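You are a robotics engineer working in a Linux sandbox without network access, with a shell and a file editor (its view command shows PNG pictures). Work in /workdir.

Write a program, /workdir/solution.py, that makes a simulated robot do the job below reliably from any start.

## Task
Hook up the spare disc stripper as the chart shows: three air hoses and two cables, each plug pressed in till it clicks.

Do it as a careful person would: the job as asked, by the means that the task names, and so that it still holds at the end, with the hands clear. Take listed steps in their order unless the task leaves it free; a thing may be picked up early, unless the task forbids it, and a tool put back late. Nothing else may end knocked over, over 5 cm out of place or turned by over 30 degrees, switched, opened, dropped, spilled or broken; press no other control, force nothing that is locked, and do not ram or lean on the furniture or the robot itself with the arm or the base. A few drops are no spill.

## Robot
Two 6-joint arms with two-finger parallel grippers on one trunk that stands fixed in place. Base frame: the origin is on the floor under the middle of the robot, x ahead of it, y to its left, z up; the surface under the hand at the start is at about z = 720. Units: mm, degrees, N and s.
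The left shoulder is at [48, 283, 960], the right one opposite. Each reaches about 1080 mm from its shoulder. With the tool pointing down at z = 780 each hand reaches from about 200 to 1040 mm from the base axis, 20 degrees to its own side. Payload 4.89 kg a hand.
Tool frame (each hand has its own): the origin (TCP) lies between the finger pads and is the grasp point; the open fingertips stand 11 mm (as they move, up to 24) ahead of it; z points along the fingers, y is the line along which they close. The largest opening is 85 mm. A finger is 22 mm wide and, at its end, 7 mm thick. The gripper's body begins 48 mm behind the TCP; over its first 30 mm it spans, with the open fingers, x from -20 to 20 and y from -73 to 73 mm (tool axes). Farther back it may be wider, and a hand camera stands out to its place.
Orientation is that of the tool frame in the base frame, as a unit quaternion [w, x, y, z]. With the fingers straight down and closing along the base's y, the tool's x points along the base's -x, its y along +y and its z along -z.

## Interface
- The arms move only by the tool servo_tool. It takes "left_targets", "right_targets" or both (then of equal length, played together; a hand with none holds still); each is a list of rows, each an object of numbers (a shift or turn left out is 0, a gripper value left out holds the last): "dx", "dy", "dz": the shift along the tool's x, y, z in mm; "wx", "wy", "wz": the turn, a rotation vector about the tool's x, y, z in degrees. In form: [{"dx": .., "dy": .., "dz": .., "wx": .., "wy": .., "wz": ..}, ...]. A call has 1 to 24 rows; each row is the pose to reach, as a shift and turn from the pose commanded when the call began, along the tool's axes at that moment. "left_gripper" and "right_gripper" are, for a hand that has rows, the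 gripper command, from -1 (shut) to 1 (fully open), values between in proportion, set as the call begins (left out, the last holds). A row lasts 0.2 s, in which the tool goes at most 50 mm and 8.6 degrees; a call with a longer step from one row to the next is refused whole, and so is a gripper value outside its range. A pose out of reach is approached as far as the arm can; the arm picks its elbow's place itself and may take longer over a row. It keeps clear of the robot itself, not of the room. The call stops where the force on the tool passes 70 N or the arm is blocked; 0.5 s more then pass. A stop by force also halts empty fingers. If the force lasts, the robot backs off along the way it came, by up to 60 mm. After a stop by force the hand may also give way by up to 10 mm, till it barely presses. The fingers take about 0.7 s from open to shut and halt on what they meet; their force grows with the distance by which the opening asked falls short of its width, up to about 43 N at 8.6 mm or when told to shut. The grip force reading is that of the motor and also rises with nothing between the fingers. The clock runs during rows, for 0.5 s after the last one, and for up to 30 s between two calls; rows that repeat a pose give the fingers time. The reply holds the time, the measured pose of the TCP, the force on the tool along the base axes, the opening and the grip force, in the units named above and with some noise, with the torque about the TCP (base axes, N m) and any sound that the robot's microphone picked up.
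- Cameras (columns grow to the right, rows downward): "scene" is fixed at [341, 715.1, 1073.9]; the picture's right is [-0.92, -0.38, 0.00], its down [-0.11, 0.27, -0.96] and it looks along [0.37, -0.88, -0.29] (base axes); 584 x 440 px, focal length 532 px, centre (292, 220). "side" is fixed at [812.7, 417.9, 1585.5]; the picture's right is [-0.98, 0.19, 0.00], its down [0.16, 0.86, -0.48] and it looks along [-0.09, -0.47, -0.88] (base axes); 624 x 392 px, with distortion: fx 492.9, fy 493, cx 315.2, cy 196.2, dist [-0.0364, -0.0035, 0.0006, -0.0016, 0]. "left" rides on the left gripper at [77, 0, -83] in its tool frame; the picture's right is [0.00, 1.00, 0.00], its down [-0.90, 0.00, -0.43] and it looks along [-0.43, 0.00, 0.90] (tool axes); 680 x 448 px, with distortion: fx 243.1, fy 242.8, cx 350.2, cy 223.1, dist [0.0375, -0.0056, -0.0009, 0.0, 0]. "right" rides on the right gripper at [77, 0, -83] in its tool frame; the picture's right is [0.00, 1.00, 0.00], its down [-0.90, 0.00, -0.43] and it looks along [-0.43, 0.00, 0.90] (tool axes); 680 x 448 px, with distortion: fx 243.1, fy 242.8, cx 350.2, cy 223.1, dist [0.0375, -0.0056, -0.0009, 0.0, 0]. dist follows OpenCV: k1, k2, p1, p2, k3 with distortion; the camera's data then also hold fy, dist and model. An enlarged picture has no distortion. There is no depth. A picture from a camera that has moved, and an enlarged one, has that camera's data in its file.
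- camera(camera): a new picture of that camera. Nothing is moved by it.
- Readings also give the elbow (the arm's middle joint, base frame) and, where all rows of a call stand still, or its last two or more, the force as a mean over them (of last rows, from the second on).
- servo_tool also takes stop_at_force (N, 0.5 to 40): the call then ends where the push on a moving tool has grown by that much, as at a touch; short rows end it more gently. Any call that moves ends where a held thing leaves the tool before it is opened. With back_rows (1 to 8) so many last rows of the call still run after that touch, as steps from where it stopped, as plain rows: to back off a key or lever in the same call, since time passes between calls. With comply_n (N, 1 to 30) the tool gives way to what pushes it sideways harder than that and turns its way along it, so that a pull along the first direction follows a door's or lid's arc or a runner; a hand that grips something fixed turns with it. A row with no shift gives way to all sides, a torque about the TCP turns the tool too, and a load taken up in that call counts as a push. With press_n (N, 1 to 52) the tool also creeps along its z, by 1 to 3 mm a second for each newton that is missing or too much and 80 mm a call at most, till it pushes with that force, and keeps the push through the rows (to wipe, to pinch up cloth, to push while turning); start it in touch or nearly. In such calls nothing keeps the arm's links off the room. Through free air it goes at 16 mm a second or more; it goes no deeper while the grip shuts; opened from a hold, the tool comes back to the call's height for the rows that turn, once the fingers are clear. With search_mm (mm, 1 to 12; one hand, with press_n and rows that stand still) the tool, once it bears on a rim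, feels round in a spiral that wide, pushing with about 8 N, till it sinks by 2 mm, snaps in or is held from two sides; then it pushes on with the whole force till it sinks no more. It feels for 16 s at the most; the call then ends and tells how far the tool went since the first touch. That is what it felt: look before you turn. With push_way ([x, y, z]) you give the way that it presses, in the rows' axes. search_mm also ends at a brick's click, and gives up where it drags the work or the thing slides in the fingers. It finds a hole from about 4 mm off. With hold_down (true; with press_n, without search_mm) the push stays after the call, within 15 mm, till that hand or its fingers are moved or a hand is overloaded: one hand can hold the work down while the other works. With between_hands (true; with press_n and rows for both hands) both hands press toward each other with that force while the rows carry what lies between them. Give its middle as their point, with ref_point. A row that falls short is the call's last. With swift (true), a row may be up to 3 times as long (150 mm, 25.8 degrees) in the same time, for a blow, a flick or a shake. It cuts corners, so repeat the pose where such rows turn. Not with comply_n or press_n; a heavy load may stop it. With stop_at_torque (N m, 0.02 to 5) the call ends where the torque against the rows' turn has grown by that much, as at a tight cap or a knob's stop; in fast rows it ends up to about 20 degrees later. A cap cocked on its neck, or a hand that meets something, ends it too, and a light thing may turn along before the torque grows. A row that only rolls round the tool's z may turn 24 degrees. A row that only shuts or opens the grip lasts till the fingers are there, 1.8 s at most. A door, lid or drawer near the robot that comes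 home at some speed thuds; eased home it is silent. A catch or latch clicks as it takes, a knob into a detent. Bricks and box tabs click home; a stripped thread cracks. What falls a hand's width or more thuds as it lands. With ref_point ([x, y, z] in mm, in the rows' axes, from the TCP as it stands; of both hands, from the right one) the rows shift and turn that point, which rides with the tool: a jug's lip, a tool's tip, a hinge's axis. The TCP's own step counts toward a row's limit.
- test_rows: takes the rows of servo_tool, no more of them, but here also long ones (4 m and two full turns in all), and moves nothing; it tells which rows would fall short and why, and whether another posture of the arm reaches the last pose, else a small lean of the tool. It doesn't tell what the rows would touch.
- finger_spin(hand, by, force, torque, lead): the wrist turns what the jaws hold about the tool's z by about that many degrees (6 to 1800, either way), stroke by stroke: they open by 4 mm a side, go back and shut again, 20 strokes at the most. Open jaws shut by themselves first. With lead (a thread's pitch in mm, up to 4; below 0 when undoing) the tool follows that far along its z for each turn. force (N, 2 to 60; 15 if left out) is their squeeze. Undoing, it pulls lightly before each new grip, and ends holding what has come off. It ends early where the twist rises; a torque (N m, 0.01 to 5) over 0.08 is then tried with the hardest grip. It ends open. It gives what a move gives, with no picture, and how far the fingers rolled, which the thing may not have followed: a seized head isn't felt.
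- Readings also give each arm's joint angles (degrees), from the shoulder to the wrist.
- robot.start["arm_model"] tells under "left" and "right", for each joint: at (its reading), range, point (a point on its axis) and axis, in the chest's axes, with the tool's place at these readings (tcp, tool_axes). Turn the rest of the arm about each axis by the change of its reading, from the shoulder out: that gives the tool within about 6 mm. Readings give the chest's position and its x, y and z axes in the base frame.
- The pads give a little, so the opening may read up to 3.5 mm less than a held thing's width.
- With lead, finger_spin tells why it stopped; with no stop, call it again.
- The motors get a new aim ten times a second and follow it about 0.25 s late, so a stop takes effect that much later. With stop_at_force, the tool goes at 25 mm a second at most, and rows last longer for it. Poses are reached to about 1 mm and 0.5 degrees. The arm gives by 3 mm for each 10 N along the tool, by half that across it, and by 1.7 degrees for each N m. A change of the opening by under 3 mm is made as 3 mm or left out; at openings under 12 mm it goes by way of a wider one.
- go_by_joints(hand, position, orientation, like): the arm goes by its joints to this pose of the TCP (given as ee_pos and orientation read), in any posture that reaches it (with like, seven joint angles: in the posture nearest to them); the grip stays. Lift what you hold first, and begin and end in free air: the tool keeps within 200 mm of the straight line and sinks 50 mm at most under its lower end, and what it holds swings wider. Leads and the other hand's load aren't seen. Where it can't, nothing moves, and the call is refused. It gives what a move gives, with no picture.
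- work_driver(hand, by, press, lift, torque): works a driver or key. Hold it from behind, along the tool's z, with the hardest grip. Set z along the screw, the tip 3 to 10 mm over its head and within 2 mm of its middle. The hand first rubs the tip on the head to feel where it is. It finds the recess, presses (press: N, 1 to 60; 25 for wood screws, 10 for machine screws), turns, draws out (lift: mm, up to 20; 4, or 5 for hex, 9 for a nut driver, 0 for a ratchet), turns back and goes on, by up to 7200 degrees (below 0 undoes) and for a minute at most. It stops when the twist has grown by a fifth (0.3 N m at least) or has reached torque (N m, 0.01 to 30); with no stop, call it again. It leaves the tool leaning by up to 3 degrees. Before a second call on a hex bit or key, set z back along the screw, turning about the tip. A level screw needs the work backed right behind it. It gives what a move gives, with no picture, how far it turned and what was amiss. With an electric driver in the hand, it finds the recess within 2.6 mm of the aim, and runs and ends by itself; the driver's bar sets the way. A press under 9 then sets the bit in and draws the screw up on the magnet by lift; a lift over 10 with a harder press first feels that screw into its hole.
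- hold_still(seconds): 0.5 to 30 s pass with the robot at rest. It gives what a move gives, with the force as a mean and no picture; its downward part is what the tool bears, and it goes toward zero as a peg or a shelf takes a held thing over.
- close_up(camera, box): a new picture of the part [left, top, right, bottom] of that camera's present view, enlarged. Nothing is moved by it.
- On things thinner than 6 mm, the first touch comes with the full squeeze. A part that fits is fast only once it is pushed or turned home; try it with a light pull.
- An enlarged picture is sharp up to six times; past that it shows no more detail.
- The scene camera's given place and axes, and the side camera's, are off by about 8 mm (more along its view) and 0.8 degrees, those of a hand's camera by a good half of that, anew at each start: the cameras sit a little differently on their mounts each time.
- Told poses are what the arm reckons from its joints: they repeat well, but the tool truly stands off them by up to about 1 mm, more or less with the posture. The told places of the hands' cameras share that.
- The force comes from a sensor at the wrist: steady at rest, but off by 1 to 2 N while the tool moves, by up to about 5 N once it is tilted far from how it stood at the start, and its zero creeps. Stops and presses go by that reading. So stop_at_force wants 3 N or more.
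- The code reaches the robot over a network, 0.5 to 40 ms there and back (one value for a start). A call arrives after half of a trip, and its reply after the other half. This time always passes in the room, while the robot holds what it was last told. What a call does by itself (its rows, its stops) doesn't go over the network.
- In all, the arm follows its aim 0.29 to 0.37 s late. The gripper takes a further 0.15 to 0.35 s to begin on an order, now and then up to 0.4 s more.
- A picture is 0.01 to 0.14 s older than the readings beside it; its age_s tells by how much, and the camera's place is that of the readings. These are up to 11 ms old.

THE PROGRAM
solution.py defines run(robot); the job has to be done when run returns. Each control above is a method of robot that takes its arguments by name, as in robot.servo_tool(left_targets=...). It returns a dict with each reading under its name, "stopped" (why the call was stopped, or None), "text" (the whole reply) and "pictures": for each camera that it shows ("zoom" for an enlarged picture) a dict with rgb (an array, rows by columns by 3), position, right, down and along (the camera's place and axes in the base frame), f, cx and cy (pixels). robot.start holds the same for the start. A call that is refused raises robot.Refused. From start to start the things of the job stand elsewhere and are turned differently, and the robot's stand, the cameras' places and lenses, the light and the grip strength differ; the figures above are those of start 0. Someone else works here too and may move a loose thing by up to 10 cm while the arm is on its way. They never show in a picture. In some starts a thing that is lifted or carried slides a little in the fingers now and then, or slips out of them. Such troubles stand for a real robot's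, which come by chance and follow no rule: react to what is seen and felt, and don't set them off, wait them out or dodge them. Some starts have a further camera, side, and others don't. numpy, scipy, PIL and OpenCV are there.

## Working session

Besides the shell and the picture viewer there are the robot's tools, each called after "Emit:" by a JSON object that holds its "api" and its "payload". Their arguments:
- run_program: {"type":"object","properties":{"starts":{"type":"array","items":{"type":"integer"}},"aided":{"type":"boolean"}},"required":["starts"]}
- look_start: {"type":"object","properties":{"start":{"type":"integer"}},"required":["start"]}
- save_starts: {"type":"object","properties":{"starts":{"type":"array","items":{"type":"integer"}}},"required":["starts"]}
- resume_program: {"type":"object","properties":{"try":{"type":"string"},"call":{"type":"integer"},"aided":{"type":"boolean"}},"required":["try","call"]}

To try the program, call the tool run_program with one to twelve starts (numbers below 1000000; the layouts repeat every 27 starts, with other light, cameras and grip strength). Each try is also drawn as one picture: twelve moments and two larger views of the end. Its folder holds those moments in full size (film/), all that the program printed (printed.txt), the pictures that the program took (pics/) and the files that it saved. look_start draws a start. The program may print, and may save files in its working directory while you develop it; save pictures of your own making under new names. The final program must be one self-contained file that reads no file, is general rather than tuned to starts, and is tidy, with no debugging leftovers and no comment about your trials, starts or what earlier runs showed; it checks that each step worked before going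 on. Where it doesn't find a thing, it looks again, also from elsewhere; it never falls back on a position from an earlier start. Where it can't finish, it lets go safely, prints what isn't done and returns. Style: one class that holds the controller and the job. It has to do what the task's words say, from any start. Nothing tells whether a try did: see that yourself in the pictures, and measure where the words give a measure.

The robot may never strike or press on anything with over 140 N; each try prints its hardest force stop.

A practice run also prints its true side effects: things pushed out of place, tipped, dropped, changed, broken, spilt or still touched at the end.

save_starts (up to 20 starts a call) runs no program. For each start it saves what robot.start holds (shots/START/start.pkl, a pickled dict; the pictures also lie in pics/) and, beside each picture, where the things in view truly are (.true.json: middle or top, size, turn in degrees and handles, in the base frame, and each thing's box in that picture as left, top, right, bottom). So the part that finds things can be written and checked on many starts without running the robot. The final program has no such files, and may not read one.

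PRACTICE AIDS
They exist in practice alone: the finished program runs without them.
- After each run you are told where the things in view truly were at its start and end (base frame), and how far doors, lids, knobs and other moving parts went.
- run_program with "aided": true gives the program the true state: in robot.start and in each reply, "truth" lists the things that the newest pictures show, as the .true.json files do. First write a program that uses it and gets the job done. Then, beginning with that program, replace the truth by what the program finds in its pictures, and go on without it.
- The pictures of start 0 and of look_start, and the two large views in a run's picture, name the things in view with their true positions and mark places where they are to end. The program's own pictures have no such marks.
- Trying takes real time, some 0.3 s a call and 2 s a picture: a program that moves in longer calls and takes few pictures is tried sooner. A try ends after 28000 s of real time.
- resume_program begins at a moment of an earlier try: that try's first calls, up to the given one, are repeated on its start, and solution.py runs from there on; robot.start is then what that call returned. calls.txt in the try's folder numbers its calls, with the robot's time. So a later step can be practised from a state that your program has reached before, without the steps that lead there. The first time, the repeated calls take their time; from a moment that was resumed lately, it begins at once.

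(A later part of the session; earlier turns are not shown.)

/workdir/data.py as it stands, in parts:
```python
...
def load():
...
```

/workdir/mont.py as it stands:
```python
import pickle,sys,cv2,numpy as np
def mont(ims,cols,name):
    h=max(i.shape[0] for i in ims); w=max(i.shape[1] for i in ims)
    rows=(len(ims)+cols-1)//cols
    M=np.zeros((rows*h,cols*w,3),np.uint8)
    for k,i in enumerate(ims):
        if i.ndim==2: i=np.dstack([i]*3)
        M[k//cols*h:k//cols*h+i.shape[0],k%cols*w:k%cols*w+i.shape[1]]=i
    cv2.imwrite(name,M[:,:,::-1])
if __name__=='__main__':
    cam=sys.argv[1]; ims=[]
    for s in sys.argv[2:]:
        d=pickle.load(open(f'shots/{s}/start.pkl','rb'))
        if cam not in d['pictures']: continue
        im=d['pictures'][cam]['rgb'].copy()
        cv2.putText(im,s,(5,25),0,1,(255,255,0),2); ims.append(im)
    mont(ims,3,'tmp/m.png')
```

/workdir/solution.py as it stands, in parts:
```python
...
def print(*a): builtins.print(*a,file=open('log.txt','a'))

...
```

```bash
cd /workdir && cat src/a_head.py src/b_geom.py
```

```text
"""Hook up the spare disc stripper: three air hoses and two cables, ten plugs in all.

The hand cameras find the plate and are calibrated on its sockets. Each plug is found where it
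lies, taken with the hand leaning by 45 degrees, stood upright, measured in the fingers and pressed
into its socket till it clicks. A plug that cannot be taken that way is first laid somewhere better.
Units are mm, degrees and N; places are in the base frame unless they are called local (plate frame).
"""
import itertools
from types import SimpleNamespace as Record

import cv2
import numpy as np
from scipy import ndimage
from scipy.optimize import least_squares
from scipy.spatial.transform import Rotation

# The chart: each lead with its two sockets.
CHART = {
    "blue": ("AIR", "P"),
    "red": ("A", "SHUT"),
    "green": ("B", "OPEN"),
    "grey": ("COIL", "OUT"),
    "yellow": ("EYE", "IN"),
}
CABLES = ("grey", "yellow")
LEAD_LENGTH = {"blue": 290, "red": 320, "green": 320, "grey": 340, "yellow": 260}

# The plate in its own frame: y runs along the row of sockets, x to the back, z up from the bench.
SOCKETS = {
    "AIR": (-22, 200, 28), "P": (0, 124, 34), "A": (0, 82, 34), "B": (0, 40, 34),
    "COIL": (0, -4, 34), "SHUT": (0, -82, 36), "OPEN": (0, -128, 36),
    "OUT": (0, -202, 32), "IN": (0, -248, 32), "EYE": (0, -314, 62),
}
# Solid parts as (x from, x to, y from, y to, top).
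PLATE = (-83, 67, -361, 262, 4)
BLOCKS = [
    (-52, 42, 179, 221, 28), (-3, 33, 182, 218, 41), (-39, 21, -29, 147, 34),
    (-38, 21, -151, -59, 36), (21, 58, -142, -68, 34), (57, 62, -144, -66, 44),
    (-38, 20, -271, -179, 32), (-38, 20, -335, -293, 62),
]
FITTINGS = [
    (-65, 52, 188, 213, 11), (-50, 33, 48, 72, 11), (-50, -38, -117, -93, 11),
    (-50, 33, -238, -213, 11), (-50, 33, -330, -305, 11),
    (-77, -65, 243, 255, 10), (49, 61, 243, 255, 10),
    (-77, -65, -355, -343, 10), (49, 61, -355, -343, 10),
]

CHART_HALF_WIDTH = 210
CHART_SLOPE = np.array([0.574, 0.0, 0.819])

# A plug's radius along its axis, from the lead's end to the collar; its pin runs on to PIN_TIP.
PLUG_PROFILE = [(-27, 2.9), (-22.01, 3.9), (-22, 5.0), (-19, 7.8), (1, 7.8), (1.01, 7.5), (9, 7.5)]
PIN_TIP, PIN_LENGTH, BODY_MIDDLE, BODY_RADIUS = 22.0, 13.0, -9.0, 7.9

HANDS = ("left", "right")
SIDE = {"left": 1, "right": -1}
BENCH_Z = 720.0
UP = np.array([0.0, 0.0, 1.0])
FINGERS_DOWN = np.diag([-1.0, 1.0, -1.0])


# ---------------------------------------------------------------- geometry

def unit(v):
    v = np.asarray(v, float)
    return v / np.maximum(np.linalg.norm(v, axis=-1, keepdims=True), 1e-9)


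def turn(vector):
    return Rotation.from_rotvec(vector, degrees=True).as_matrix()


def turn_vector(matrix):
    return Rotation.from_matrix(matrix).as_rotvec(degrees=True)


def heading(degrees):
    angle = np.radians(degrees)
    return np.stack([np.cos(angle), np.sin(angle), np.zeros_like(angle)], -1)


def angle_between(a, b):
    return float(np.degrees(np.arccos(np.clip(unit(a) @ unit(b), -1, 1))))


def posture(hand, position, axes):
    """The six joint angles for a tool pose and the corners of the arm, or None if out of reach."""
    mirror = np.array([1.0, SIDE[hand], 1.0])
    base = np.array([60.0, 420.0, 960.0])
    tool_x, tool_z = axes[:, 0] * mirror, axes[:, 2] * mirror
    wrist = position * mirror - 242 * tool_z - base
    radial = np.sqrt(max(wrist[0] ** 2 + wrist[1] ** 2 - 134 ** 2, 1.0))
    azimuth = np.arctan2(wrist[1], wrist[0]) + np.arctan2(134, radial)
    ahead = np.array([np.cos(azimuth), np.sin(azimuth), 0])
    across = np.array([-ahead[1], ahead[0], 0])
    rise = np.arctan2(tool_z @ ahead, -tool_z[2])
    link = np.cos(rise) * ahead + np.sin(rise) * UP
    out, up = radial - 100 * np.cos(rise), wrist[2] - 100 * np.sin(rise)
    bend = (out ** 2 + up ** 2 - 425 ** 2 - 392 ** 2) / (2 * 425 * 392)
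    if abs(bend) > 1:
        return None
    elbow = np.arccos(bend)
    shoulder = np.arctan2(out, up) - np.arctan2(392 * np.sin(elbow), 425 + 392 * bend)
    roll = np.arctan2(np.linalg.det([link, tool_x, tool_z]), -link @ tool_x)
    joints = np.degrees([-azimuth, shoulder, elbow, shoulder + elbow + rise,
                         np.arccos(-tool_z @ across), roll])
    if np.any(joints < (-90, -60, 14, -60, 20, -170)) or np.any(joints > (90, 108, 155, 265, 160, 170)):
        return None
    knee = 425 * (np.sin(shoulder) * ahead + np.cos(shoulder) * UP)
    corner = wrist - 100 * link
    corners = [knee, corner + 127 * across, corner + 165 * across, corner, corner - 25 * link,
               wrist, wrist - 25 * tool_z, wrist + 110 * tool_z]
    return Record(joints=joints, corners=(np.array(corners) + base) * mirror)


def yaw_and_lean(hand, position, axes):
    """A tool pose as a yaw that follows the wrist joint and a lean in the yawed frame."""
    tool_z = axes[:, 2]
    lean = unit(np.cross(-UP, tool_z)) * angle_between(-UP, tool_z)
    flat = turn(-lean) @ axes @ FINGERS_DOWN
    yaw = np.degrees(np.arctan2(flat[1, 0], flat[0, 0]))
    arm = posture(hand, position, axes)
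    middle = SIDE[hand] * (arm.joints[5] - arm.joints[0] if arm else -15)
    return (yaw - middle + 180) % 360 - 180 + middle, flat.T @ lean


def tool_axes(yaw=0.0, lean=(0, 0, 0)):
    return turn([0, 0, yaw]) @ turn(lean) @ FINGERS_DOWN


def straight_path(hand, start, goal, step=45.0, twist=8.0):
    """Poses along a straight line that eases in and out and keeps the wrist within its range."""
    (yaw0, lean0), (yaw1, lean1) = yaw_and_lean(hand, *start), yaw_and_lean(hand, *goal)
    angle = np.hypot(yaw1 - yaw0, np.linalg.norm(lean1 - lean0))
    count = max(1, int(np.ceil(max(np.linalg.norm(goal[0] - start[0]) / step, angle / twist))))
    while True:
        shares = np.cumsum([0.5] + [1.0] * (count - 1) + [0.5]) / count
        poses = [(start[0] + s * (goal[0] - start[0]),
                  tool_axes(yaw0 + s * (yaw1 - yaw0), lean0 + s * (lean1 - lean0))) for s in shares]
        steps = [a[1].T @ b[1] for a, b in zip([start] + poses, poses)]
        if np.linalg.norm(turn_vector(steps), axis=1).max() < 8.3:
            return poses
        count += 1


# ---------------------------------------------------------------- cameras

def make_view(picture, mount):
    """A picture with its camera, corrected by the mount's error (shift and turn in camera axes)."""
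    axes = Rotation.from_matrix(np.array([picture[k] for k in ("right", "down", "along")]).T).as_matrix()
    return Record(rgb=picture["rgb"], origin=np.array(picture["position"]) + axes @ mount[:3],
                  axes=axes @ turn(mount[3:]), focal=np.array([picture["f"], picture.get("fy", picture["f"])]),
                  centre=np.array([picture["cx"], picture["cy"]]) - 0.5, lens=picture.get("dist"))


def project(view, points):
    """Pixels (column, row) of points; those behind the camera land far outside the picture."""
    local = (np.asarray(points) - view.origin) @ view.axes
    depth = np.maximum(local[..., 2], 1e-2)
    x, y = local[..., 0] / depth, local[..., 1] / depth
    if view.lens is not None:
        k1, k2, p1, p2, k3 = view.lens
        x, y = np.clip(x, -3, 3), np.clip(y, -3, 3)
        r = np.minimum(x * x + y * y, 4)
        gain = 1 + r * (k1 + r * (k2 + r * k3))
        x, y = (x * gain + 2 * p1 * x * y + p2 * (r + 2 * x * x),
                y * gain + p1 * (r + 2 * y * y) + 2 * p2 * x * y)
    return np.stack([x, y], -1) * view.focal + view.centre


def sample(image, pixels):
    """The image's values at pixels of any array shape; zero outside it."""
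    flat = np.clip(pixels, -9, 9999).astype(np.float32).reshape(-1, 2)
    padded = np.zeros((-(-len(flat) // 256) * 256, 2), np.float32)
    padded[:len(flat)] = flat
    values = cv2.remap(image, padded.reshape(-1, 256, 2), None, cv2.INTER_LINEAR)
    return values.reshape((-1,) + image.shape[2:])[:len(flat)].reshape(pixels.shape[:-1] + image.shape[2:])


def level_grid(centre, half_x, half_y, pitch):
    xs, ys = (np.arange(-half, half + pitch / 2, pitch) for half in (half_x, half_y))
    return np.asarray(centre, float) + np.stack(np.meshgrid(xs, ys, [0.0], indexing="ij"), -1)[:, :, 0]


# ---------------------------------------------------------------- finding the plate

def roundness(view, grid):
    """For each point of a level grid, how much of the picture round it a socket's rings explain."""
    pitch = abs(grid[0, 1, 1] - grid[0, 0, 1])
    grey = sample(view.rgb[..., 1].astype(np.float32), project(view, grid)).astype(float)
    reach = np.arange(-int(12.5 / pitch), int(12.5 / pitch) + 1) * pitch
    radius = np.hypot(*np.meshgrid(reach, reach))
    discs = [np.zeros_like(radius)] + [np.clip((edge - radius) / pitch + 0.5, 0, 1)
                                       for edge in (2.6, 3.6, 4.6, 5.8, 7.7, 10.0, 11.5)]
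    whole = discs[-1] / discs[-1].sum()
    mean = cv2.filter2D(grey, -1, whole)
    variance = np.maximum(cv2.filter2D(grey ** 2, -1, whole) - mean ** 2, 0)
    explained = 0
    for inner, outer in zip(discs, discs[1:]):
        ring = outer - inner
        explained += ring.sum() / discs[-1].sum() * (cv2.filter2D(grey, -1, ring / ring.sum()) - mean) ** 2
    return explained / (variance + 4)


def find_plate(view):
    """The plate's pose (x, y, z, yaw) from the pattern of sockets in one picture, or None."""
    below = view.origin + view.axes[:, 2] * (view.origin[2] - BENCH_Z)
    grid = level_grid([below[0], below[1], BENCH_Z + 34], 300, 640, 1.0)
    response = roundness(view, grid)
    peaks = (response == ndimage.maximum_filter(response, 15)) & (response > 0.35)
    order = np.argsort(-response[peaks])[:30]
    spots, weights = (grid[peaks] @ [1, 1j, 0])[order], response[peaks][order]
    model = np.array([x + 1j * y for x, y, top in SOCKETS.values() if top < 40])
    best, pose = 3.0, None
    for a, b in itertools.permutations(spots, 2):
        for m, n in itertools.combinations(model, 2):
            similarity = (b - a) / (n - m)
            if abs(n - m) < 100 or abs(abs(similarity) - 1) > 0.08 or similarity.real < 0:
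                continue
            misses = abs((a + similarity * (model - m))[:, None] - spots)
            score = (weights * np.exp(-(misses / 3.5) ** 2)).max(1).sum()
            if score > best:
                origin = a - similarity * m
                best, pose = score, np.array([origin.real, origin.imag, BENCH_Z, np.angle(similarity, deg=True)])
    return pose


def find_sockets(view, places, reach):
    """Pixels of those sockets that show within reach of their expected places, by name."""
    pitch, rim = 0.4, 32
    grids, responses = {}, {}
    for name, place in places.items():
        if sample(view.rgb, project(view, place)).any() and angle_between(view.origin - place, UP) < 58:
            grid = level_grid(place, reach + rim * pitch, reach + rim * pitch, pitch)
            grids[name], responses[name] = grid[rim:-rim, rim:-rim], roundness(view, grid)[rim:-rim, rim:-rim]
    found = {}
    for name, response in responses.items():
        row, column = np.unravel_index(response.argmax(), response.shape)
        if response.max() > 0.6 and 1 < min(row, column) and max(row, column) < len(response) - 2:
            near = np.s_[row - 2:row + 3, column - 2:column + 3]
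            weights = np.maximum(response[near] - 0.88 * response.max(), 0)
            found[name] = project(view, np.tensordot(weights, grids[name][near], 2) / weights.sum())
    return found


def plate_to_base(plate, local):
    return plate[:3] + np.asarray(local, float) @ turn([0, 0, plate[3]]).T


def adjust(plate, mounts, sightings):
    """The plate's pose and the cameras' mounts that best explain all sightings of sockets."""
    def pixel_errors(x):
        errors = []
        for hand, picture, found in sightings:
            view = make_view(picture, x[4:].reshape(2, 6)[HANDS.index(hand)])
            places = plate_to_base(x[:4], [SOCKETS[name] for name in found])
            errors.append((project(view, places) - list(found.values())).ravel())
        return np.concatenate(errors)

    def residuals(x):
        expected = np.r_[(x[2] - BENCH_Z) / 0.15, x[4:] / np.tile([5, 5, 8, 0.5, 0.5, 0.5], 2)]
        return np.r_[pixel_errors(x), 0.5 * expected]

    x = least_squares(residuals, np.r_[plate, mounts["left"], mounts["right"]], loss="soft_l1").x
    return x[:4], dict(zip(HANDS, x[4:].reshape(2, 6))), float(np.median(abs(pixel_errors(x))))
```

```bash
cd /workdir && cat src/c_plug.py
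```

```text
# ---------------------------------------------------------------- colours

def ramp(value, zero, one):
    return np.clip((value - zero) / (one - zero), 0, 1)


def add_colours(view, white):
    """Give a view its brightness and, for each colour of the job, a map from 0 to 1."""
    rgb = cv2.GaussianBlur(view.rgb.astype(np.float32) / white.astype(np.float32), (0, 0), 0.6)
    view.logs = np.log(rgb + 4)
    red, blue = view.logs[..., 0] - view.logs[..., 1], view.logs[..., 2] - view.logs[..., 1]
    view.light = rgb.max(2)
    view.maps = {
        "red": ramp(red, 0.25, 0.55) * ramp(blue, -0.7, -0.4),
        "blue": ramp(blue, 0.17, 0.38),
        "yellow": ramp(blue, -0.35, -0.7) * ramp(red, -0.15, 0.0) * ramp(red, 0.6, 0.4),
        "green": ramp(red, -0.3, -0.48) * ramp(blue, -0.22, -0.36),
        "grey": ramp(np.hypot(red + 0.02, blue), 0.18, 0.09),
        "bench": ramp(np.hypot(red + 0.23, blue + 0.16), 0.17, 0.12),
    }
    return view


def in_sight(view, points):
    return sample(view.open, project(view, points)) > 0.5


def find_chart(views, plate):
    """The middle and yaw of the chart's lower edge, as a pose (x, y, z, yaw), or None."""
    along = np.linspace(-1, 1, 29) * (CHART_HALF_WIDTH - 6)
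    ends = np.array([-1, 1]).repeat(3) * (CHART_HALF_WIDTH + np.tile([8, 16, 24], 2))
    card = np.outer(along, [0, 1, 0]) + 6 * CHART_SLOPE
    bench = np.r_[np.outer(along, [0, 1, 0]) - [6, 0, 0], np.outer(ends, [0, 1, 0]) + 3 * CHART_SLOPE]
    middles = plate_to_base(plate, level_grid([290, -50, 0], 140, 400, 4)[:, ::2]).reshape(-1, 3)
    best, pose = 0.5, None
    for yaw in plate[3] + np.arange(-24, 25, 1.5):
        shares = []
        for points, colour in ((card, "grey"), (bench, "bench")):
            places = middles[:, None] + points @ turn([0, 0, yaw]).T
            pixels = [project(view, places) for view in views]
            seen = [sample(view.open, p) for view, p in zip(views, pixels)]
            match = sum(s * sample(view.maps[colour], p) for view, p, s in zip(views, pixels, seen))
            shares.append(((match + 0.05) / (sum(seen) + 0.1)).mean(1))
        score = shares[0] * shares[1]
        if score.max() > best:
            best, pose = score.max(), np.r_[middles[score.argmax()], yaw]
    return pose


# ---------------------------------------------------------------- finding plugs

def plug_likeness(view, colour, centres, axes):
    """How well one picture agrees with a plug at each of these poses, up to about 1."""
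    sides = unit(np.cross(axes, centres - view.origin))

    def read(image, stations, offsets=(0,)):
        s, t = np.array(list(itertools.product(stations, offsets)), float).T[..., None]
        return sample(image, project(view, centres[:, None] + s * axes[:, None] + t * sides[:, None]))

    own = view.maps[colour]
    body_light = read(view.light, (-16, -9, -2)).min(1, keepdims=True) + 1

    def darkness(stations, offsets=(0,)):
        return ramp(read(view.light, stations, offsets) / body_light, 0.75, 0.4).mean(1)

    body = read(own, (-19, -14, -9, -5, -1), (-5, 0, 5)).mean(1)
    beside = read(own, (-16, -9, -2), (-11, 11)).mean(1)
    collar = read(view.maps["grey"], (4, 7), (-2, 2)).mean(1)
    lead = read(own, (-31, -34)).mean(1)
    boot = darkness((-24.5,))
    if colour == "grey":
        boot *= 1 - 0.5 * darkness((-24.5,), (-8, 8))
        pin = darkness((12, 16, 19), (-2, 2)) * (1 - 0.5 * darkness((13, 18), (-9, 9)) - 0.3 * darkness((5, 27)))
        return 0.2 * body + 0.15 * body * (1 - beside) + 0.35 * pin + 0.2 * boot + 0.05 * collar + 0.05 * lead
    pin = darkness((12, 16, 19)) if colour in CABLES else read(view.maps["grey"], (12, 16, 19)).mean(1)
    return body * (0.3 + 0.25 * (1 - beside) + 0.15 * pin + 0.1 * boot + 0.12 * collar + 0.08 * lead)


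def sphere_directions(count):
    height = 1 - 2 * (np.arange(count) + 0.5) / count
    return heading(137.508 * np.arange(count)) * np.sqrt(1 - height ** 2)[:, None] + height[:, None] * UP


def best_likeness(views, colour, centres, axes, spread=3.0):
    """The plug that fits the pictures best, starting from these guesses."""
    random = np.random.default_rng(0)
    for stage in range(9):
        scores = np.mean([plug_likeness(view, colour, centres, axes) for view in views], 0)
        lowest = centres[:, 2] + np.minimum(-19 * axes[:, 2], 9 * axes[:, 2]) - BODY_RADIUS - BENCH_Z
        scores -= 0.03 * np.maximum(-lowest - 1, 0) + 0.0005 * abs(lowest) + 0.03 * abs(axes[:, 2])
        top = np.argsort(-scores)[:12]
        best = Record(colour=colour, centre=centres[top[0]], axis=axes[top[0]], likeness=scores[top[0]])
        parents = np.resize(top, 180)
        noise = random.normal(size=(2, 180, 3)) * 0.8 ** stage
        noise[:, :len(top)] = 0
        axes, centres = unit(axes[parents] + 0.15 * noise[1]), centres[parents] + spread * noise[0]
    return best


def plug_guesses(views, colour, plate, allowed):
    """Likely plugs of one colour in the wide pictures, the likeliest first."""
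    floor = plate_to_base(plate, level_grid([90, -50, BODY_RADIUS], 300, 620, 4))
    space = floor[:, :, None] + np.arange(0, 80, 6.0)[:, None] * UP
    pixels = [project(view, space) for view in views]
    seen = [sample(view.open, p) for view, p in zip(views, pixels)]
    free = allowed(space)

    def bodies(view):
        own = view.maps[colour]
        return cv2.GaussianBlur(own, (0, 0), 2.5) - 0.8 * cv2.GaussianBlur(own, (0, 0), 12)

    def pins(view):
        light = cv2.GaussianBlur(view.light, (0, 0), 1.2)
        return 1 - light / (cv2.morphologyEx(light, cv2.MORPH_CLOSE, np.ones((15, 15))) + 8)

    guesses, directions = [], sphere_directions(260)
    for feature, station, count in [(bodies, BODY_MIDDLE, 14)] + [(pins, 15.5, 50)] * (colour in CABLES):
        votes = sum(s * sample(feature(view), p) for view, p, s in zip(views, pixels, seen))
        votes = free * votes / (sum(seen) + 0.3) - 0.0005 * (space[..., 2] - BENCH_Z)
        peaks = (votes == ndimage.maximum_filter(votes, 5)) & (votes > 0.15)
        for anchor in space[peaks][np.argsort(-votes[peaks])[:count]]:
            clear = [view for view in views if in_sight(view, anchor) and not behind_block(view, anchor, plate)]
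            if clear:
                guess = best_likeness(clear, colour, anchor - station * directions, directions)
                guess.likeness -= 0.1 / len(clear)
                guesses.append(guess)
    return sorted(guesses, key=lambda guess: -guess.likeness)


def base_to_plate(plate, points):
    return (np.asarray(points) - plate[:3]) @ turn([0, 0, plate[3]])


def box_distance(local, boxes):
    """Distance of local points from the nearest of these boxes; below zero inside one."""
    nearest = np.full(local.shape[:-1], np.inf)
    for x0, x1, y0, y1, top in boxes:
        x, y = np.maximum(x0 - local[..., 0], local[..., 0] - x1), np.maximum(y0 - local[..., 1], local[..., 1] - y1)
        nearest = np.minimum(nearest, np.maximum(np.maximum(x, y), local[..., 2] - top))
    return nearest


def behind_block(view, point, plate):
    ray = point + np.arange(6, 120, 3.0)[:, None] * unit(view.origin - point)
    return box_distance(base_to_plate(plate, ray), BLOCKS).min() < 0


def plug_profile(colour):
    pin = 4.3 if colour in CABLES else 3.5
    return np.array(PLUG_PROFILE + [(9.01, pin), (PIN_TIP - 1.5, pin), (PIN_TIP, pin - 1.5)]).T


def plug_outline(view, plug):
    """Points on the plug's visible edges, and the direction across the edge at each."""
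    stations, radii = plug_profile(plug.colour)
    side = unit(np.cross(plug.axis, plug.centre - view.origin))
    front = np.cross(plug.axis, side)
    distance = (view.origin - plug.centre) @ front
    points, tangents = [], []
    for station in (-25.5, -23.5, -20.5, -18, -15, -12, -9, -6, -3, -0.5, 3, 7, 11, 14, 17, 19.5):
        radius, next_radius = np.interp([station, station + 0.1], stations, radii)
        for sign in (-1, 1):
            points.append(station * plug.axis + radius * unit(sign * side + radius / distance * front))
            tangents.append(0.1 * plug.axis + (next_radius - radius) * sign * side)
    eye = (view.origin - plug.centre) @ plug.axis
    rims = [(-27, 2.9 if eye > -27 else 2.0, (-25, 25)), (-22, 5.0 if eye > -22 else 3.9, (-35, -12, 12, 35)),
            (1, 7.7, np.linspace(-64, 64, 9)), (9, 7.5, np.linspace(-56, 56, 7)),
            (PIN_TIP, radii[-1], np.array([-35, 0, 35]) + 180 * (eye > PIN_TIP))]
    for station, radius, angles in rims:
        for cos, sin, _ in heading(np.array(angles, float)):
            points.append(station * plug.axis + radius * (cos * front + sin * side))
            tangents.append(cos * side - sin * front)
    points = np.array(points)
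    rays = unit(view.origin - plug.centre - points)
    passed = points[:, None] + np.arange(1, 40.0)[:, None] * rays[:, None]
    depth = (np.interp(passed @ plug.axis, stations, radii, 0, 0)
             - np.linalg.norm(np.cross(passed, plug.axis), axis=-1))
    visible = (depth.max(1) < 0.35) & in_sight(view, plug.centre + points)
    return plug.centre + points[visible], unit(np.cross(tangents, rays))[visible]


def edge_strengths(view, points, normals, offsets, blur):
    """Contrast across the edge at these offsets from each point, in brightness and in hue."""
    logs = sample(view.logs, project(view, points[:, None] + offsets[:, None] * normals[:, None]))
    width = blur / (offsets[1] - offsets[0])
    slopes = ndimage.gaussian_filter1d(logs, width, axis=1, order=1, mode="nearest") * 2.5 * width
    light = slopes.mean(2, keepdims=True)
    return np.sqrt(light[..., 0] ** 2 + 4 * ((slopes - light) ** 2).sum(2))


def fit_plug(views, guess, level=None, plane=None):
    """Fit a plug's outline to enlarged pictures; its support is the share of the outline that is seen.

    With level, it lies flat at that height; with plane (point, normal), its axis stays near that plane.
    """
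    plug = Record(colour=guess.colour, centre=guess.centre, axis=guess.axis, support=0.0)
    random = np.random.default_rng(0)
    for reach, blur in ((4.5, 0.5), (2.0, 0.3), (1.0, 0.18), (1.0, 0.18)):
        offsets = np.linspace(-reach, reach, 61)
        swings = np.linalg.svd(plug.axis[None])[2][1:]
        rows, strengths = [], []
        for view in views:
            points, normals = plug_outline(view, plug)
            if len(points):
                rows.append(np.c_[normals, np.cross(points - plug.centre, normals) @ swings.T])
                strengths.append(edge_strengths(view, points, normals, offsets, blur))
        if sum(map(len, rows)) < 20:
            return plug
        rows, strengths = np.concatenate(rows), np.concatenate(strengths)
        if reach > 1:
            shares = strengths / (strengths + 0.4 * strengths.max(1, keepdims=True) + 0.1)
            scale = reach * np.array([0.4, 0.4, 0.4, 0.025, 0.025])
            elite = np.zeros((1, 5))
            for stage in range(10):
                tries = np.r_[elite, np.resize(elite, (400, 5)) + random.normal(size=(400, 5)) * scale * 0.75 ** stage]
                index = np.clip(np.rint((tries @ rows.T / reach + 1) * 30), 0, 60).astype(int)
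                scores = shares[np.arange(len(rows)), index].mean(1) - 0.001 * ((tries / scale) ** 2).sum(1)
                elite = tries[np.argsort(-scores)[:20]]
            change = elite[0]
        else:
            peak = (strengths * np.exp(-(offsets / 1.2) ** 2)).argmax(1)
            misses, contrast = offsets[peak], strengths[np.arange(len(rows)), peak]
            ties = [(np.diag([0.25, 0.25, 0.25, 6, 6]), np.zeros(5))]
            for tie, stiffness in ((None if level is None else (level * UP, UP), 10), (plane, 2)):
                if tie is not None:
                    point, normal = tie
                    ties.append((stiffness * np.array([np.r_[normal, 0, 0], np.r_[0, 0, 0, 40 * np.cross(swings, plug.axis) @ normal]]),
                                 stiffness * np.array([(point - plug.centre) @ normal, -40 * plug.axis @ normal])))
            change = np.zeros(5)
            for tolerance in (0.5, 0.3, 0.2, 0.15, 0.15):
                weights = ramp(contrast, 0.03, 0.4) / (1 + ((misses - rows @ change) / tolerance) ** 2) / 0.1
                change = np.linalg.lstsq(np.vstack([rows * weights[:, None]] + [a for a, _ in ties]),
                                         np.concatenate([misses * weights] + [b for _, b in ties]), rcond=None)[0]
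            plug.support = np.mean((abs(misses - rows @ change) < 0.3) & (contrast > 0.12))
        plug.centre = plug.centre + change[:3]
        plug.axis = turn(np.degrees(change[3:] @ swings)) @ plug.axis
    return plug


def measure_plug(views, guess):
    """The plug near a guess, from enlarged pictures; one that nearly lies on the bench is laid on it."""
    start = best_likeness(views[-1:], guess.colour, guess.centre[None], guess.axis[None], spread=2.0)
    sight = unit(start.centre - views[-1].origin)
    start.centre = start.centre + sight * ((guess.centre - start.centre) @ sight)
    plug = max((fit_plug(views, first) for first in (guess, start)), key=lambda fit: fit.support)
    level = BENCH_Z + BODY_RADIUS
    plug.flat = False
    if plug.centre[2] < level + 8 and abs(plug.axis[2]) < 0.25:
        lying = fit_plug(views, plug, level=level)
        lying.flat = True
        if lying.support > plug.support + 0.03 or (plug.centre[2] < level + 2.5 and abs(plug.axis[2]) < 0.08):
            plug = lying
    plug.likeness = plug_likeness(views[-1], plug.colour, plug.centre[None], plug.axis[None])[0]
    plug.views = views
    return plug


# ---------------------------------------------------------------- the hand's shape

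def hand_boxes(opening):
    """The hand as boxes (x from, x to, y from, y to, z from, z to) in the tool frame, pads first."""
    half = opening / 2
    tip = np.sqrt(57 ** 2 - (half - 6) ** 2) - 33
    finger = [(11, half, half + 7, tip - 38, tip), (8, half + 7, half + 13, tip - 38, tip - 6),
              (14, half, half + 16, tip - 55, tip - 38), (14, half + 16, half + 30, tip - 58, tip - 43),
              (17, half / 2 + 4, half / 2 + 48, -56, tip - 58), (19, 0, 60 + half / 4, -82, -56)]
    boxes = [(-x, x, sign * y0, sign * y1, z0, z1) for x, y0, y1, z0, z1 in finger for sign in (-1, 1)]
    return boxes + [(-16, 16, -25, 25, -100, -48), (-34, 34, -36, 36, -150, -100),
                    (-56, -30, -14, 14, -122, -81), (62, 97, -13, 13, -117, -84)]


def open_field(view, pose, opening):
    """The part of a hand camera's picture that its own fingers leave free."""
    field = np.zeros(view.rgb.shape[:2], np.float32)
    field[2:-2, 2:-2] = 1
    for box in hand_boxes(opening)[:-3]:
        corners = np.array(list(itertools.product(box[:2], box[2:4], box[4:])))
        pixels = np.clip(project(view, pose[0] + corners @ pose[1].T), -20000, 20000)
        cv2.fillConvexPoly(field, cv2.convexHull(pixels.astype(np.int32)), 0)
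    return field
```

```bash
cd /workdir && cat collect1.py data.py t4.py && ls && ls runs
```

```text
import pickle,time
class C:
    def __init__(self,robot): self.robot=robot; self.reply=robot.start; self.pics=[]
    def pose(self, hand):
        w, x, y, z = self.reply[hand + "_orientation"]
        return np.array(self.reply[hand + "_ee_pos"], float), Rotation.from_quat([x, y, z, w]).as_matrix()
    def go(self,goals):
        paths={h:straight_path(h,self.pose(h),g)+[g] for h,g in goals.items()}
        n=max(map(len,paths.values()))
        for i in range(0,n,20):
            a={}
            for h,path in paths.items():
                p0,R0=self.pose(h)
                a[h+'_targets']=[dict(zip(('dx','dy','dz','wx','wy','wz'),map(float,np.r_[R0.T@(p-p0),turn_vector(R0.T@R)]))) for p,R in (path[min(k,len(path)-1)] for k in range(i,min(n,i+20)))]
            self.reply=self.robot.servo_tool(**a)
        print(self.reply['t'],self.reply['stopped'],[np.round(self.pose(h)[0]-g[0],1) for h,g in goals.items()])
    def pic(self,h,tag,box=None):
        p=dict(self.robot.camera(camera=h)['pictures'][h] if box is None else self.robot.close_up(camera=h,box=box)['pictures']['zoom'])
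        p.update(hand=h,tag=tag,tool=self.pose(h)); self.pics.append(p); return p
def run(robot):
    t0=time.time(); print(time.ctime())
    c=C(robot); mounts={h:np.zeros(6) for h in HANDS}; S=[]
    c.go({h:(np.array([677,SIDE[h]*170,950.]),tool_axes()) for h in HANDS})
    P={h:c.pic(h,'front') for h in HANDS}
    plate=find_plate(make_view(P['left'],mounts['left']))
    def add(P):
        nonlocal plate,mounts
        for h,p in P.items():
            f=find_sockets(make_view(p,mounts[h]),{n:plate_to_base(plate,l) for n,l in SOCKETS.items()},19)
            if f: S.append((h,p,f))
            plate,mounts,e=adjust(plate,mounts,S)
            print(h,len(f),np.round(plate,2).tolist(),np.round(mounts[h],2).tolist(),round(e,2))
    add(P)
    for x,y,z,yaw,lean in [(40,170,140,0,15),(0,200,160,-75,0),(0,210,160,75,0),(-10,170,150,0,-45)]:
        c.go({h:(plate_to_base(plate,[x,-50+SIDE[h]*y,z]),tool_axes(SIDE[h]*yaw,(0,lean,0))) for h in HANDS})
        add({h:c.pic(h,'cal') for h in HANDS})
    c.go({h:(plate_to_base(plate,[170,-50+SIDE[h]*170,230]),tool_axes()) for h in HANDS})
    P={h:c.pic(h,'back') for h in HANDS}
    T={}
    for cam in ('left','right','scene'):
        for t in robot.camera(camera=cam)['truth']: T[t['name'],tuple(t['centre'])]=t
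    T=list(T.values())
    for i,t in enumerate(T):
        if 'plug' in t['name'] and 'blue' not in t['name']:
            h='left' if t['centre'][1]>plate[1]-50 else 'right'
            u,v=project(make_view(P[h],mounts[h]),np.array(t['centre']))
            u=int(np.clip(u,57,680-57)); v=int(np.clip(v,38,448-38))
            c.pic(h,i,[u-57,v-37,u+57,v+38])
    pickle.dump(dict(pics=c.pics,truth=T,plate=plate,mounts=mounts,S=[(h,{k:v for k,v in p.items() if k!='rgb'},f) for h,p,f in S]),open('data.pkl','wb'))
    print('real',time.time()-t0,time.ctime())
import pickle,glob,numpy as np
def load():
    for f in sorted(glob.glob('runs/00[78]_*/data.pkl')):
        d=pickle.load(open(f,'rb')); d['name']=f.split('/')[1][4:]
        T=d['truth']
        for t in T:
            if 'plug' in t['name']:
                c=np.array(t['centre']); y=np.radians(t['yaw']); ax=np.array([-np.sin(y),np.cos(y),0])
                k=np.array([u for u in T if u['name']==t['name'][:-5]][0]['corners']); e=k[np.argmin(np.linalg.norm(k-c,axis=1))]
                if np.linalg.norm(c-e)<28:
                    a2=(c-e)/np.linalg.norm(c-e)
                    ax=a2 if abs(a2@ax)<.995 else ax
                if ax@(c-e)<0: ax=-ax
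                t['axis']=ax; t['c']=c; t['col']=t['name'].split()[0]
        yield d
from lib import *
from data import load
from mont import mont
import time
np.set_printoptions(suppress=True,precision=2,linewidth=200)
E=[]
for d in load():
    plate=d['plate']; W={}
    for h in HANDS:
        v=make_view([p for p in d['pics'] if p['hand']==h][0],d['mounts'][h])
        c=sample(v.rgb,project(v,plate_to_base(plate,level_grid([-68,-50,4],8,250,4)))).reshape(-1,3).astype(float); c=c[(c.min(1)>20)&(c.max(1)<240)]
        W[h]=np.median(c/c.mean(1,keepdims=True),0)
    def V(p):
        v=add_colours(make_view(p,d['mounts'][p['hand']]),W[p['hand']]); v.open=open_field(v,p['tool'],85); return v
    views=[V(p) for p in d['pics'] if p['tag'] in('front','back')]
    t=time.time(); ch=find_chart(views[2:],plate); print(d['name'],'chart',ch,round(time.time()-t,1))
    def allowed(X):
        l=base_to_plate(ch,X); return (box_distance(base_to_plate(plate,X),BLOCKS)>3)&~((abs(l[...,1])<215)&(l[...,0]*.819-l[...,2]*.574>-3))
    for col in CHART:
        t=time.time(); G=plug_guesses(views,col,plate,allowed); T=[t for t in d['truth'] if t.get('col')==col]
        out=[];kept=[]
        for g in G:
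            if any(np.linalg.norm(g.centre-k.centre)<20 for k in kept): continue
            kept.append(g); tt=min(T,key=lambda t:np.linalg.norm(t['c']-g.centre)); e=np.linalg.norm(tt['c']-g.centre)
            if len(kept)>4: break
            o=f"{g.likeness:.2f}"+(f"(e{e:.0f},a{angle_between(g.axis,tt['axis']):.0f}" if e<30 else "(X")
            z=[p for p in d['pics'][12:] if d['truth'][p['tag']] is tt]
            if z and e<30 and len(kept)<3:
                v=V(z[0]); f=fit_plug([v],g); m=measure_plug([v],g)
                o+=f" {m.support:.2f} L{m.likeness:.2f} {'F' if m.flat else 'n'} e{np.linalg.norm(m.centre-tt['c']):.1f} a{angle_between(m.axis,tt['axis']):.0f}"
                if tt['c'][2]==728: E.append(np.r_[f.centre-tt['c'],np.degrees(f.axis[2])])
            out.append(o+')')
        print('  ',col[:4],*out)
print(np.percentile(E,[5,25,50,75,95],axis=0))
ba0.py
base0.py
collect1.py
data.py
exp1.py
geo.py
kin.py
lib.py
mm.py
mont.py
pics
runs
shots
solution.py
sp.py
src
start0
t1.py
t2.py
t3.py
t4.py
tmp
vis0.py
003_start0
004_start0
005_start0
006_start0
007_start1
007_start13
007_start16
008_start0
008_start12
008_start14
008_start19
008_start2
008_start20
008_start9
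009_start0
```

View /workdir/start0/pics/000_side.png

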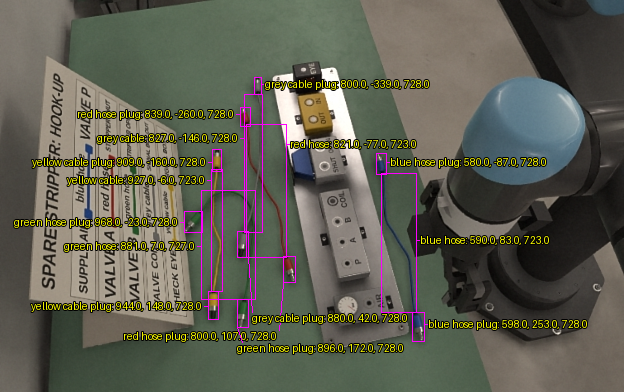

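```bash
cd /workdir && cat exp1.py | head -120; ls shots | head -40; ls shots/0 shots/0/pics; python3 -c "
import json
d=json.load(open('shots/0/pics/'+sorted(__import__('os').listdir('shots/0/pics'))[-1]))
print(json.dumps(d)[:3000])"
```

```text
SOCK={'AIR':[675.6,199.5,748.3],'P':[697.6,123.5,754.3],'A':[697.6,81.6,754.3],'B':[697.6,39.6,754.3],'COIL':[697.6,-4.3,754.3],'SHUT':[697.7,-82.3,756.2],'OPEN':[697.7,-128.4,756.2],'OUT':[697.7,-202.3,752.2],'IN':[697.7,-248.4,752.2],'EYE':[697.8,-313.5,785.5]}
def frame(axis,side,al):
    # axis: toward tip; side: unit vector perpendicular to axis toward the wrist; al>0: camera on tip side
    a=np.radians(abs(al)); z=axis*np.cos(a)-side*np.sin(a)
    x=(axis*np.sin(a)+side*np.cos(a))*np.sign(al)
    return np.array([x,np.cross(z,x),z]).T
def pick(b,h,centre,axis,al):
    R=frame(axis,UP,al); a=np.radians(abs(al))
    g=np.array(centre)-axis*9
    depth=6.5
    corner=np.array([-11*np.sign(al),0,24.])
    at=R.T@axis; ut=R.T@UP
    s0=-depth/np.tan(a); s1=min(depth*np.tan(a),s0+22/np.sin(a))
    gt=corner+ut*depth+at*(s0+s1)/2
    p=g-R@gt
    print('gt',gt,ik(h,p,R))
    b.move(h,p+[0,0,120],R,grip=34)
    b.move(h,p+[0,0,25],R)
    b.pic(h)
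    b.move(h,p,R,step=5,stop_at_force=8)
    b.move(h,None,grip=0,hold=4)
    p1,R1=b.pose(h); gt=R1.T@(g-p1); gt[1]=0; print('gt',gt)
    b.move(h,p+[0,0,60],R,step=15)
    b.pic(h); b.zoom(h,[350-76,260-50,350+76,260+50])
    return gt+at*31
def insert(b,h,tip,name,al,col,az=180):
    s=np.array(SOCK[name]); side=np.array([np.cos(np.radians(az)),np.sin(np.radians(az)),0])
    R=frame(-UP,side,al); p=s-R@tip
    print('ins',ik(h,p,R))
    p0,R0=b.pose(h)
    b.move(h,[p0[0],p0[1],880],R0)
    b.move(h,p+[0,0,100],R,step=25,ang=6)
    b.pic('scene'); b.pic('side')
    b.move(h,p+[0,0,8],R,step=15)
    b.move(h,p+[0,0,4],R,step=15)
    b.pic(h); b.zoom(h,[350-76,260-50,350+76,260+50])
    b.move(h,p+[0,0,-22],R,step=2,stop_at_force=25)
    b.zoom(h,[350-76,260-50,350+76,260+50])
    b.move(h,None,grip=30,hold=3)
    b.move(h,p-R[:,2]*60,R,step=15)
    b.move(h,p-R[:,2]*60+side*100+[0,0,120],R)
    b.pic('scene'); b.pic('side')
    for t in b.truth:
        if col in t['name']: print(t)

def free(b,col):
    T=[t for t in b.truth if col in t['name']]
    pl=min([t for t in T if 'plug' in t['name']],key=lambda t:abs(t.get('tilt',0)-90))
    c=np.array(pl['centre']); y=np.radians(pl['yaw']); ax=np.array([-np.sin(y),np.cos(y),0])
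    k=np.array(T[0]['corners']); e=k[np.argmin(np.linalg.norm(k-c,axis=1))]
    if ax@(c-e)<0: ax=-ax
    print('free',c,ax)
    return c,ax
0
1
10
11
12
13
14
15
16
17
18
19
2
20
21
22
23
24
25
26
27
28
3
4
5
54
6
7
8
9
shots/0:
pics
start.pkl

shots/0/pics:
000_left.json
000_left.png
000_left.true.json
000_right.json
000_right.png
000_right.true.json
000_scene.json
000_scene.png
000_scene.true.json
000_side.json
000_side.png
000_side.true.json
{"time_s": 0.0, "things": [{"name": "blue hose", "centre": [590.0, 83.0, 723.0], "corners": [[582.0, -61.0, 728.0], [582.0, -61.0, 728.0], [597.0, 227.0, 728.0], [597.0, 227.0, 728.0]], "top_z": 728.0, "box": [381, 173, 416, 312]}, {"name": "blue hose plug", "centre": [598.0, 253.0, 728.0], "size": [16.0, 16.0, 44.0], "yaw": -3.0, "tilt": 90, "foot_top_z": [720.0, 736.0], "box": [412, 312, 424, 341]}, {"name": "blue hose plug", "centre": [580.0, -87.0, 728.0], "size": [16.0, 16.0, 44.0], "yaw": 177.0, "tilt": 90, "foot_top_z": [720.0, 736.0], "box": [376, 153, 386, 174]}, {"name": "red hose", "centre": [821.0, -77.0, 723.0], "corners": [[837.0, -234.0, 728.0], [837.0, -234.0, 728.0], [803.0, 81.0, 728.0], [803.0, 81.0, 728.0]], "top_z": 728.0, "box": [246, 124, 286, 257]}, {"name": "red hose plug", "centre": [800.0, 107.0, 728.0], "size": [16.0, 16.0, 44.0], "yaw": 5.0, "tilt": 90, "foot_top_z": [718.0, 737.0], "box": [283, 256, 295, 282]}, {"name": "red hose plug", "centre": [839.0, -260.0, 728.0], "size": [16.0, 16.0, 44.0], "yaw": -175.0, "tilt": 90, "foot_top_z": [718.0, 737.0], "box": [240, 107, 250, 126]}, {"name": "green hose", "centre": [881.0, 7.0, 727.0], "corners": [[881.0, -75.0, 723.0], [951.0, -42.0, 728.0], [889.0, 147.0, 728.0], [889.0, 147.0, 728.0]], "top_z": 733.0, "box": [201, 190, 255, 299]}, {"name": "green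 hose plug", "centre": [896.0, 172.0, 728.0], "size": [16.0, 16.0, 44.0], "yaw": 164.0, "tilt": 90, "foot_top_z": [716.0, 739.0], "box": [237, 299, 248, 327]}, {"name": "green hose plug", "centre": [968.0, -23.0, 728.0], "size": [16.0, 16.0, 44.0], "yaw": 137.0, "tilt": 90, "foot_top_z": [716.0, 739.0], "box": [184, 211, 202, 232]}, {"name": "grey cable", "centre": [827.0, -146.0, 728.0], "corners": [[802.0, -313.0, 728.0], [873.0, 17.0, 728.0], [873.0, 17.0, 728.0], [802.0, -313.0, 728.0]], "top_z": 734.0, "box": [244, 94, 262, 232]}, {"name": "grey cable plug", "centre": [880.0, 42.0, 728.0], "size": [16.0, 16.0, 44.0], "yaw": 163.0, "tilt": 90, "foot_top_z": [718.0, 737.0], "box": [237, 231, 248, 257]}, {"name": "grey cable plug", "centre": [800.0, -339.0, 728.0], "size": [16.0, 16.0, 44.0], "yaw": -6.0, "tilt": 89, "foot_top_z": [718.0, 737.0], "box": [254, 77, 261, 94]}, {"name": "yellow cable", "centre": [927.0, -6.0, 723.0], "corners": [[912.0, -134.0, 728.0], [941.0, 122.0, 728.0], [941.0, 122.0, 728.0], [912.0, -134.0, 728.0]], "top_z": 728.0, "box": [211, 169, 222, 291]}, {"name": "yellow cable plug", "centre": [944.0, 148.0, 728.0], "size": [16.0, 16.0, 44.0], "yaw": 176.0, "tilt": 90, "foot_top_z": [720.0, 736.0], "box": [208, 291, 218, 319]}, {"name": "yellow cable plug", "centre": [909.0, -160.0, 728.0], "size": [16.0, 16.0, 44.0], "yaw": -166.0, "tilt": 90, "foot_top_z": [720.0, 736.0], "box": [212, 149, 221, 171]}]}
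```

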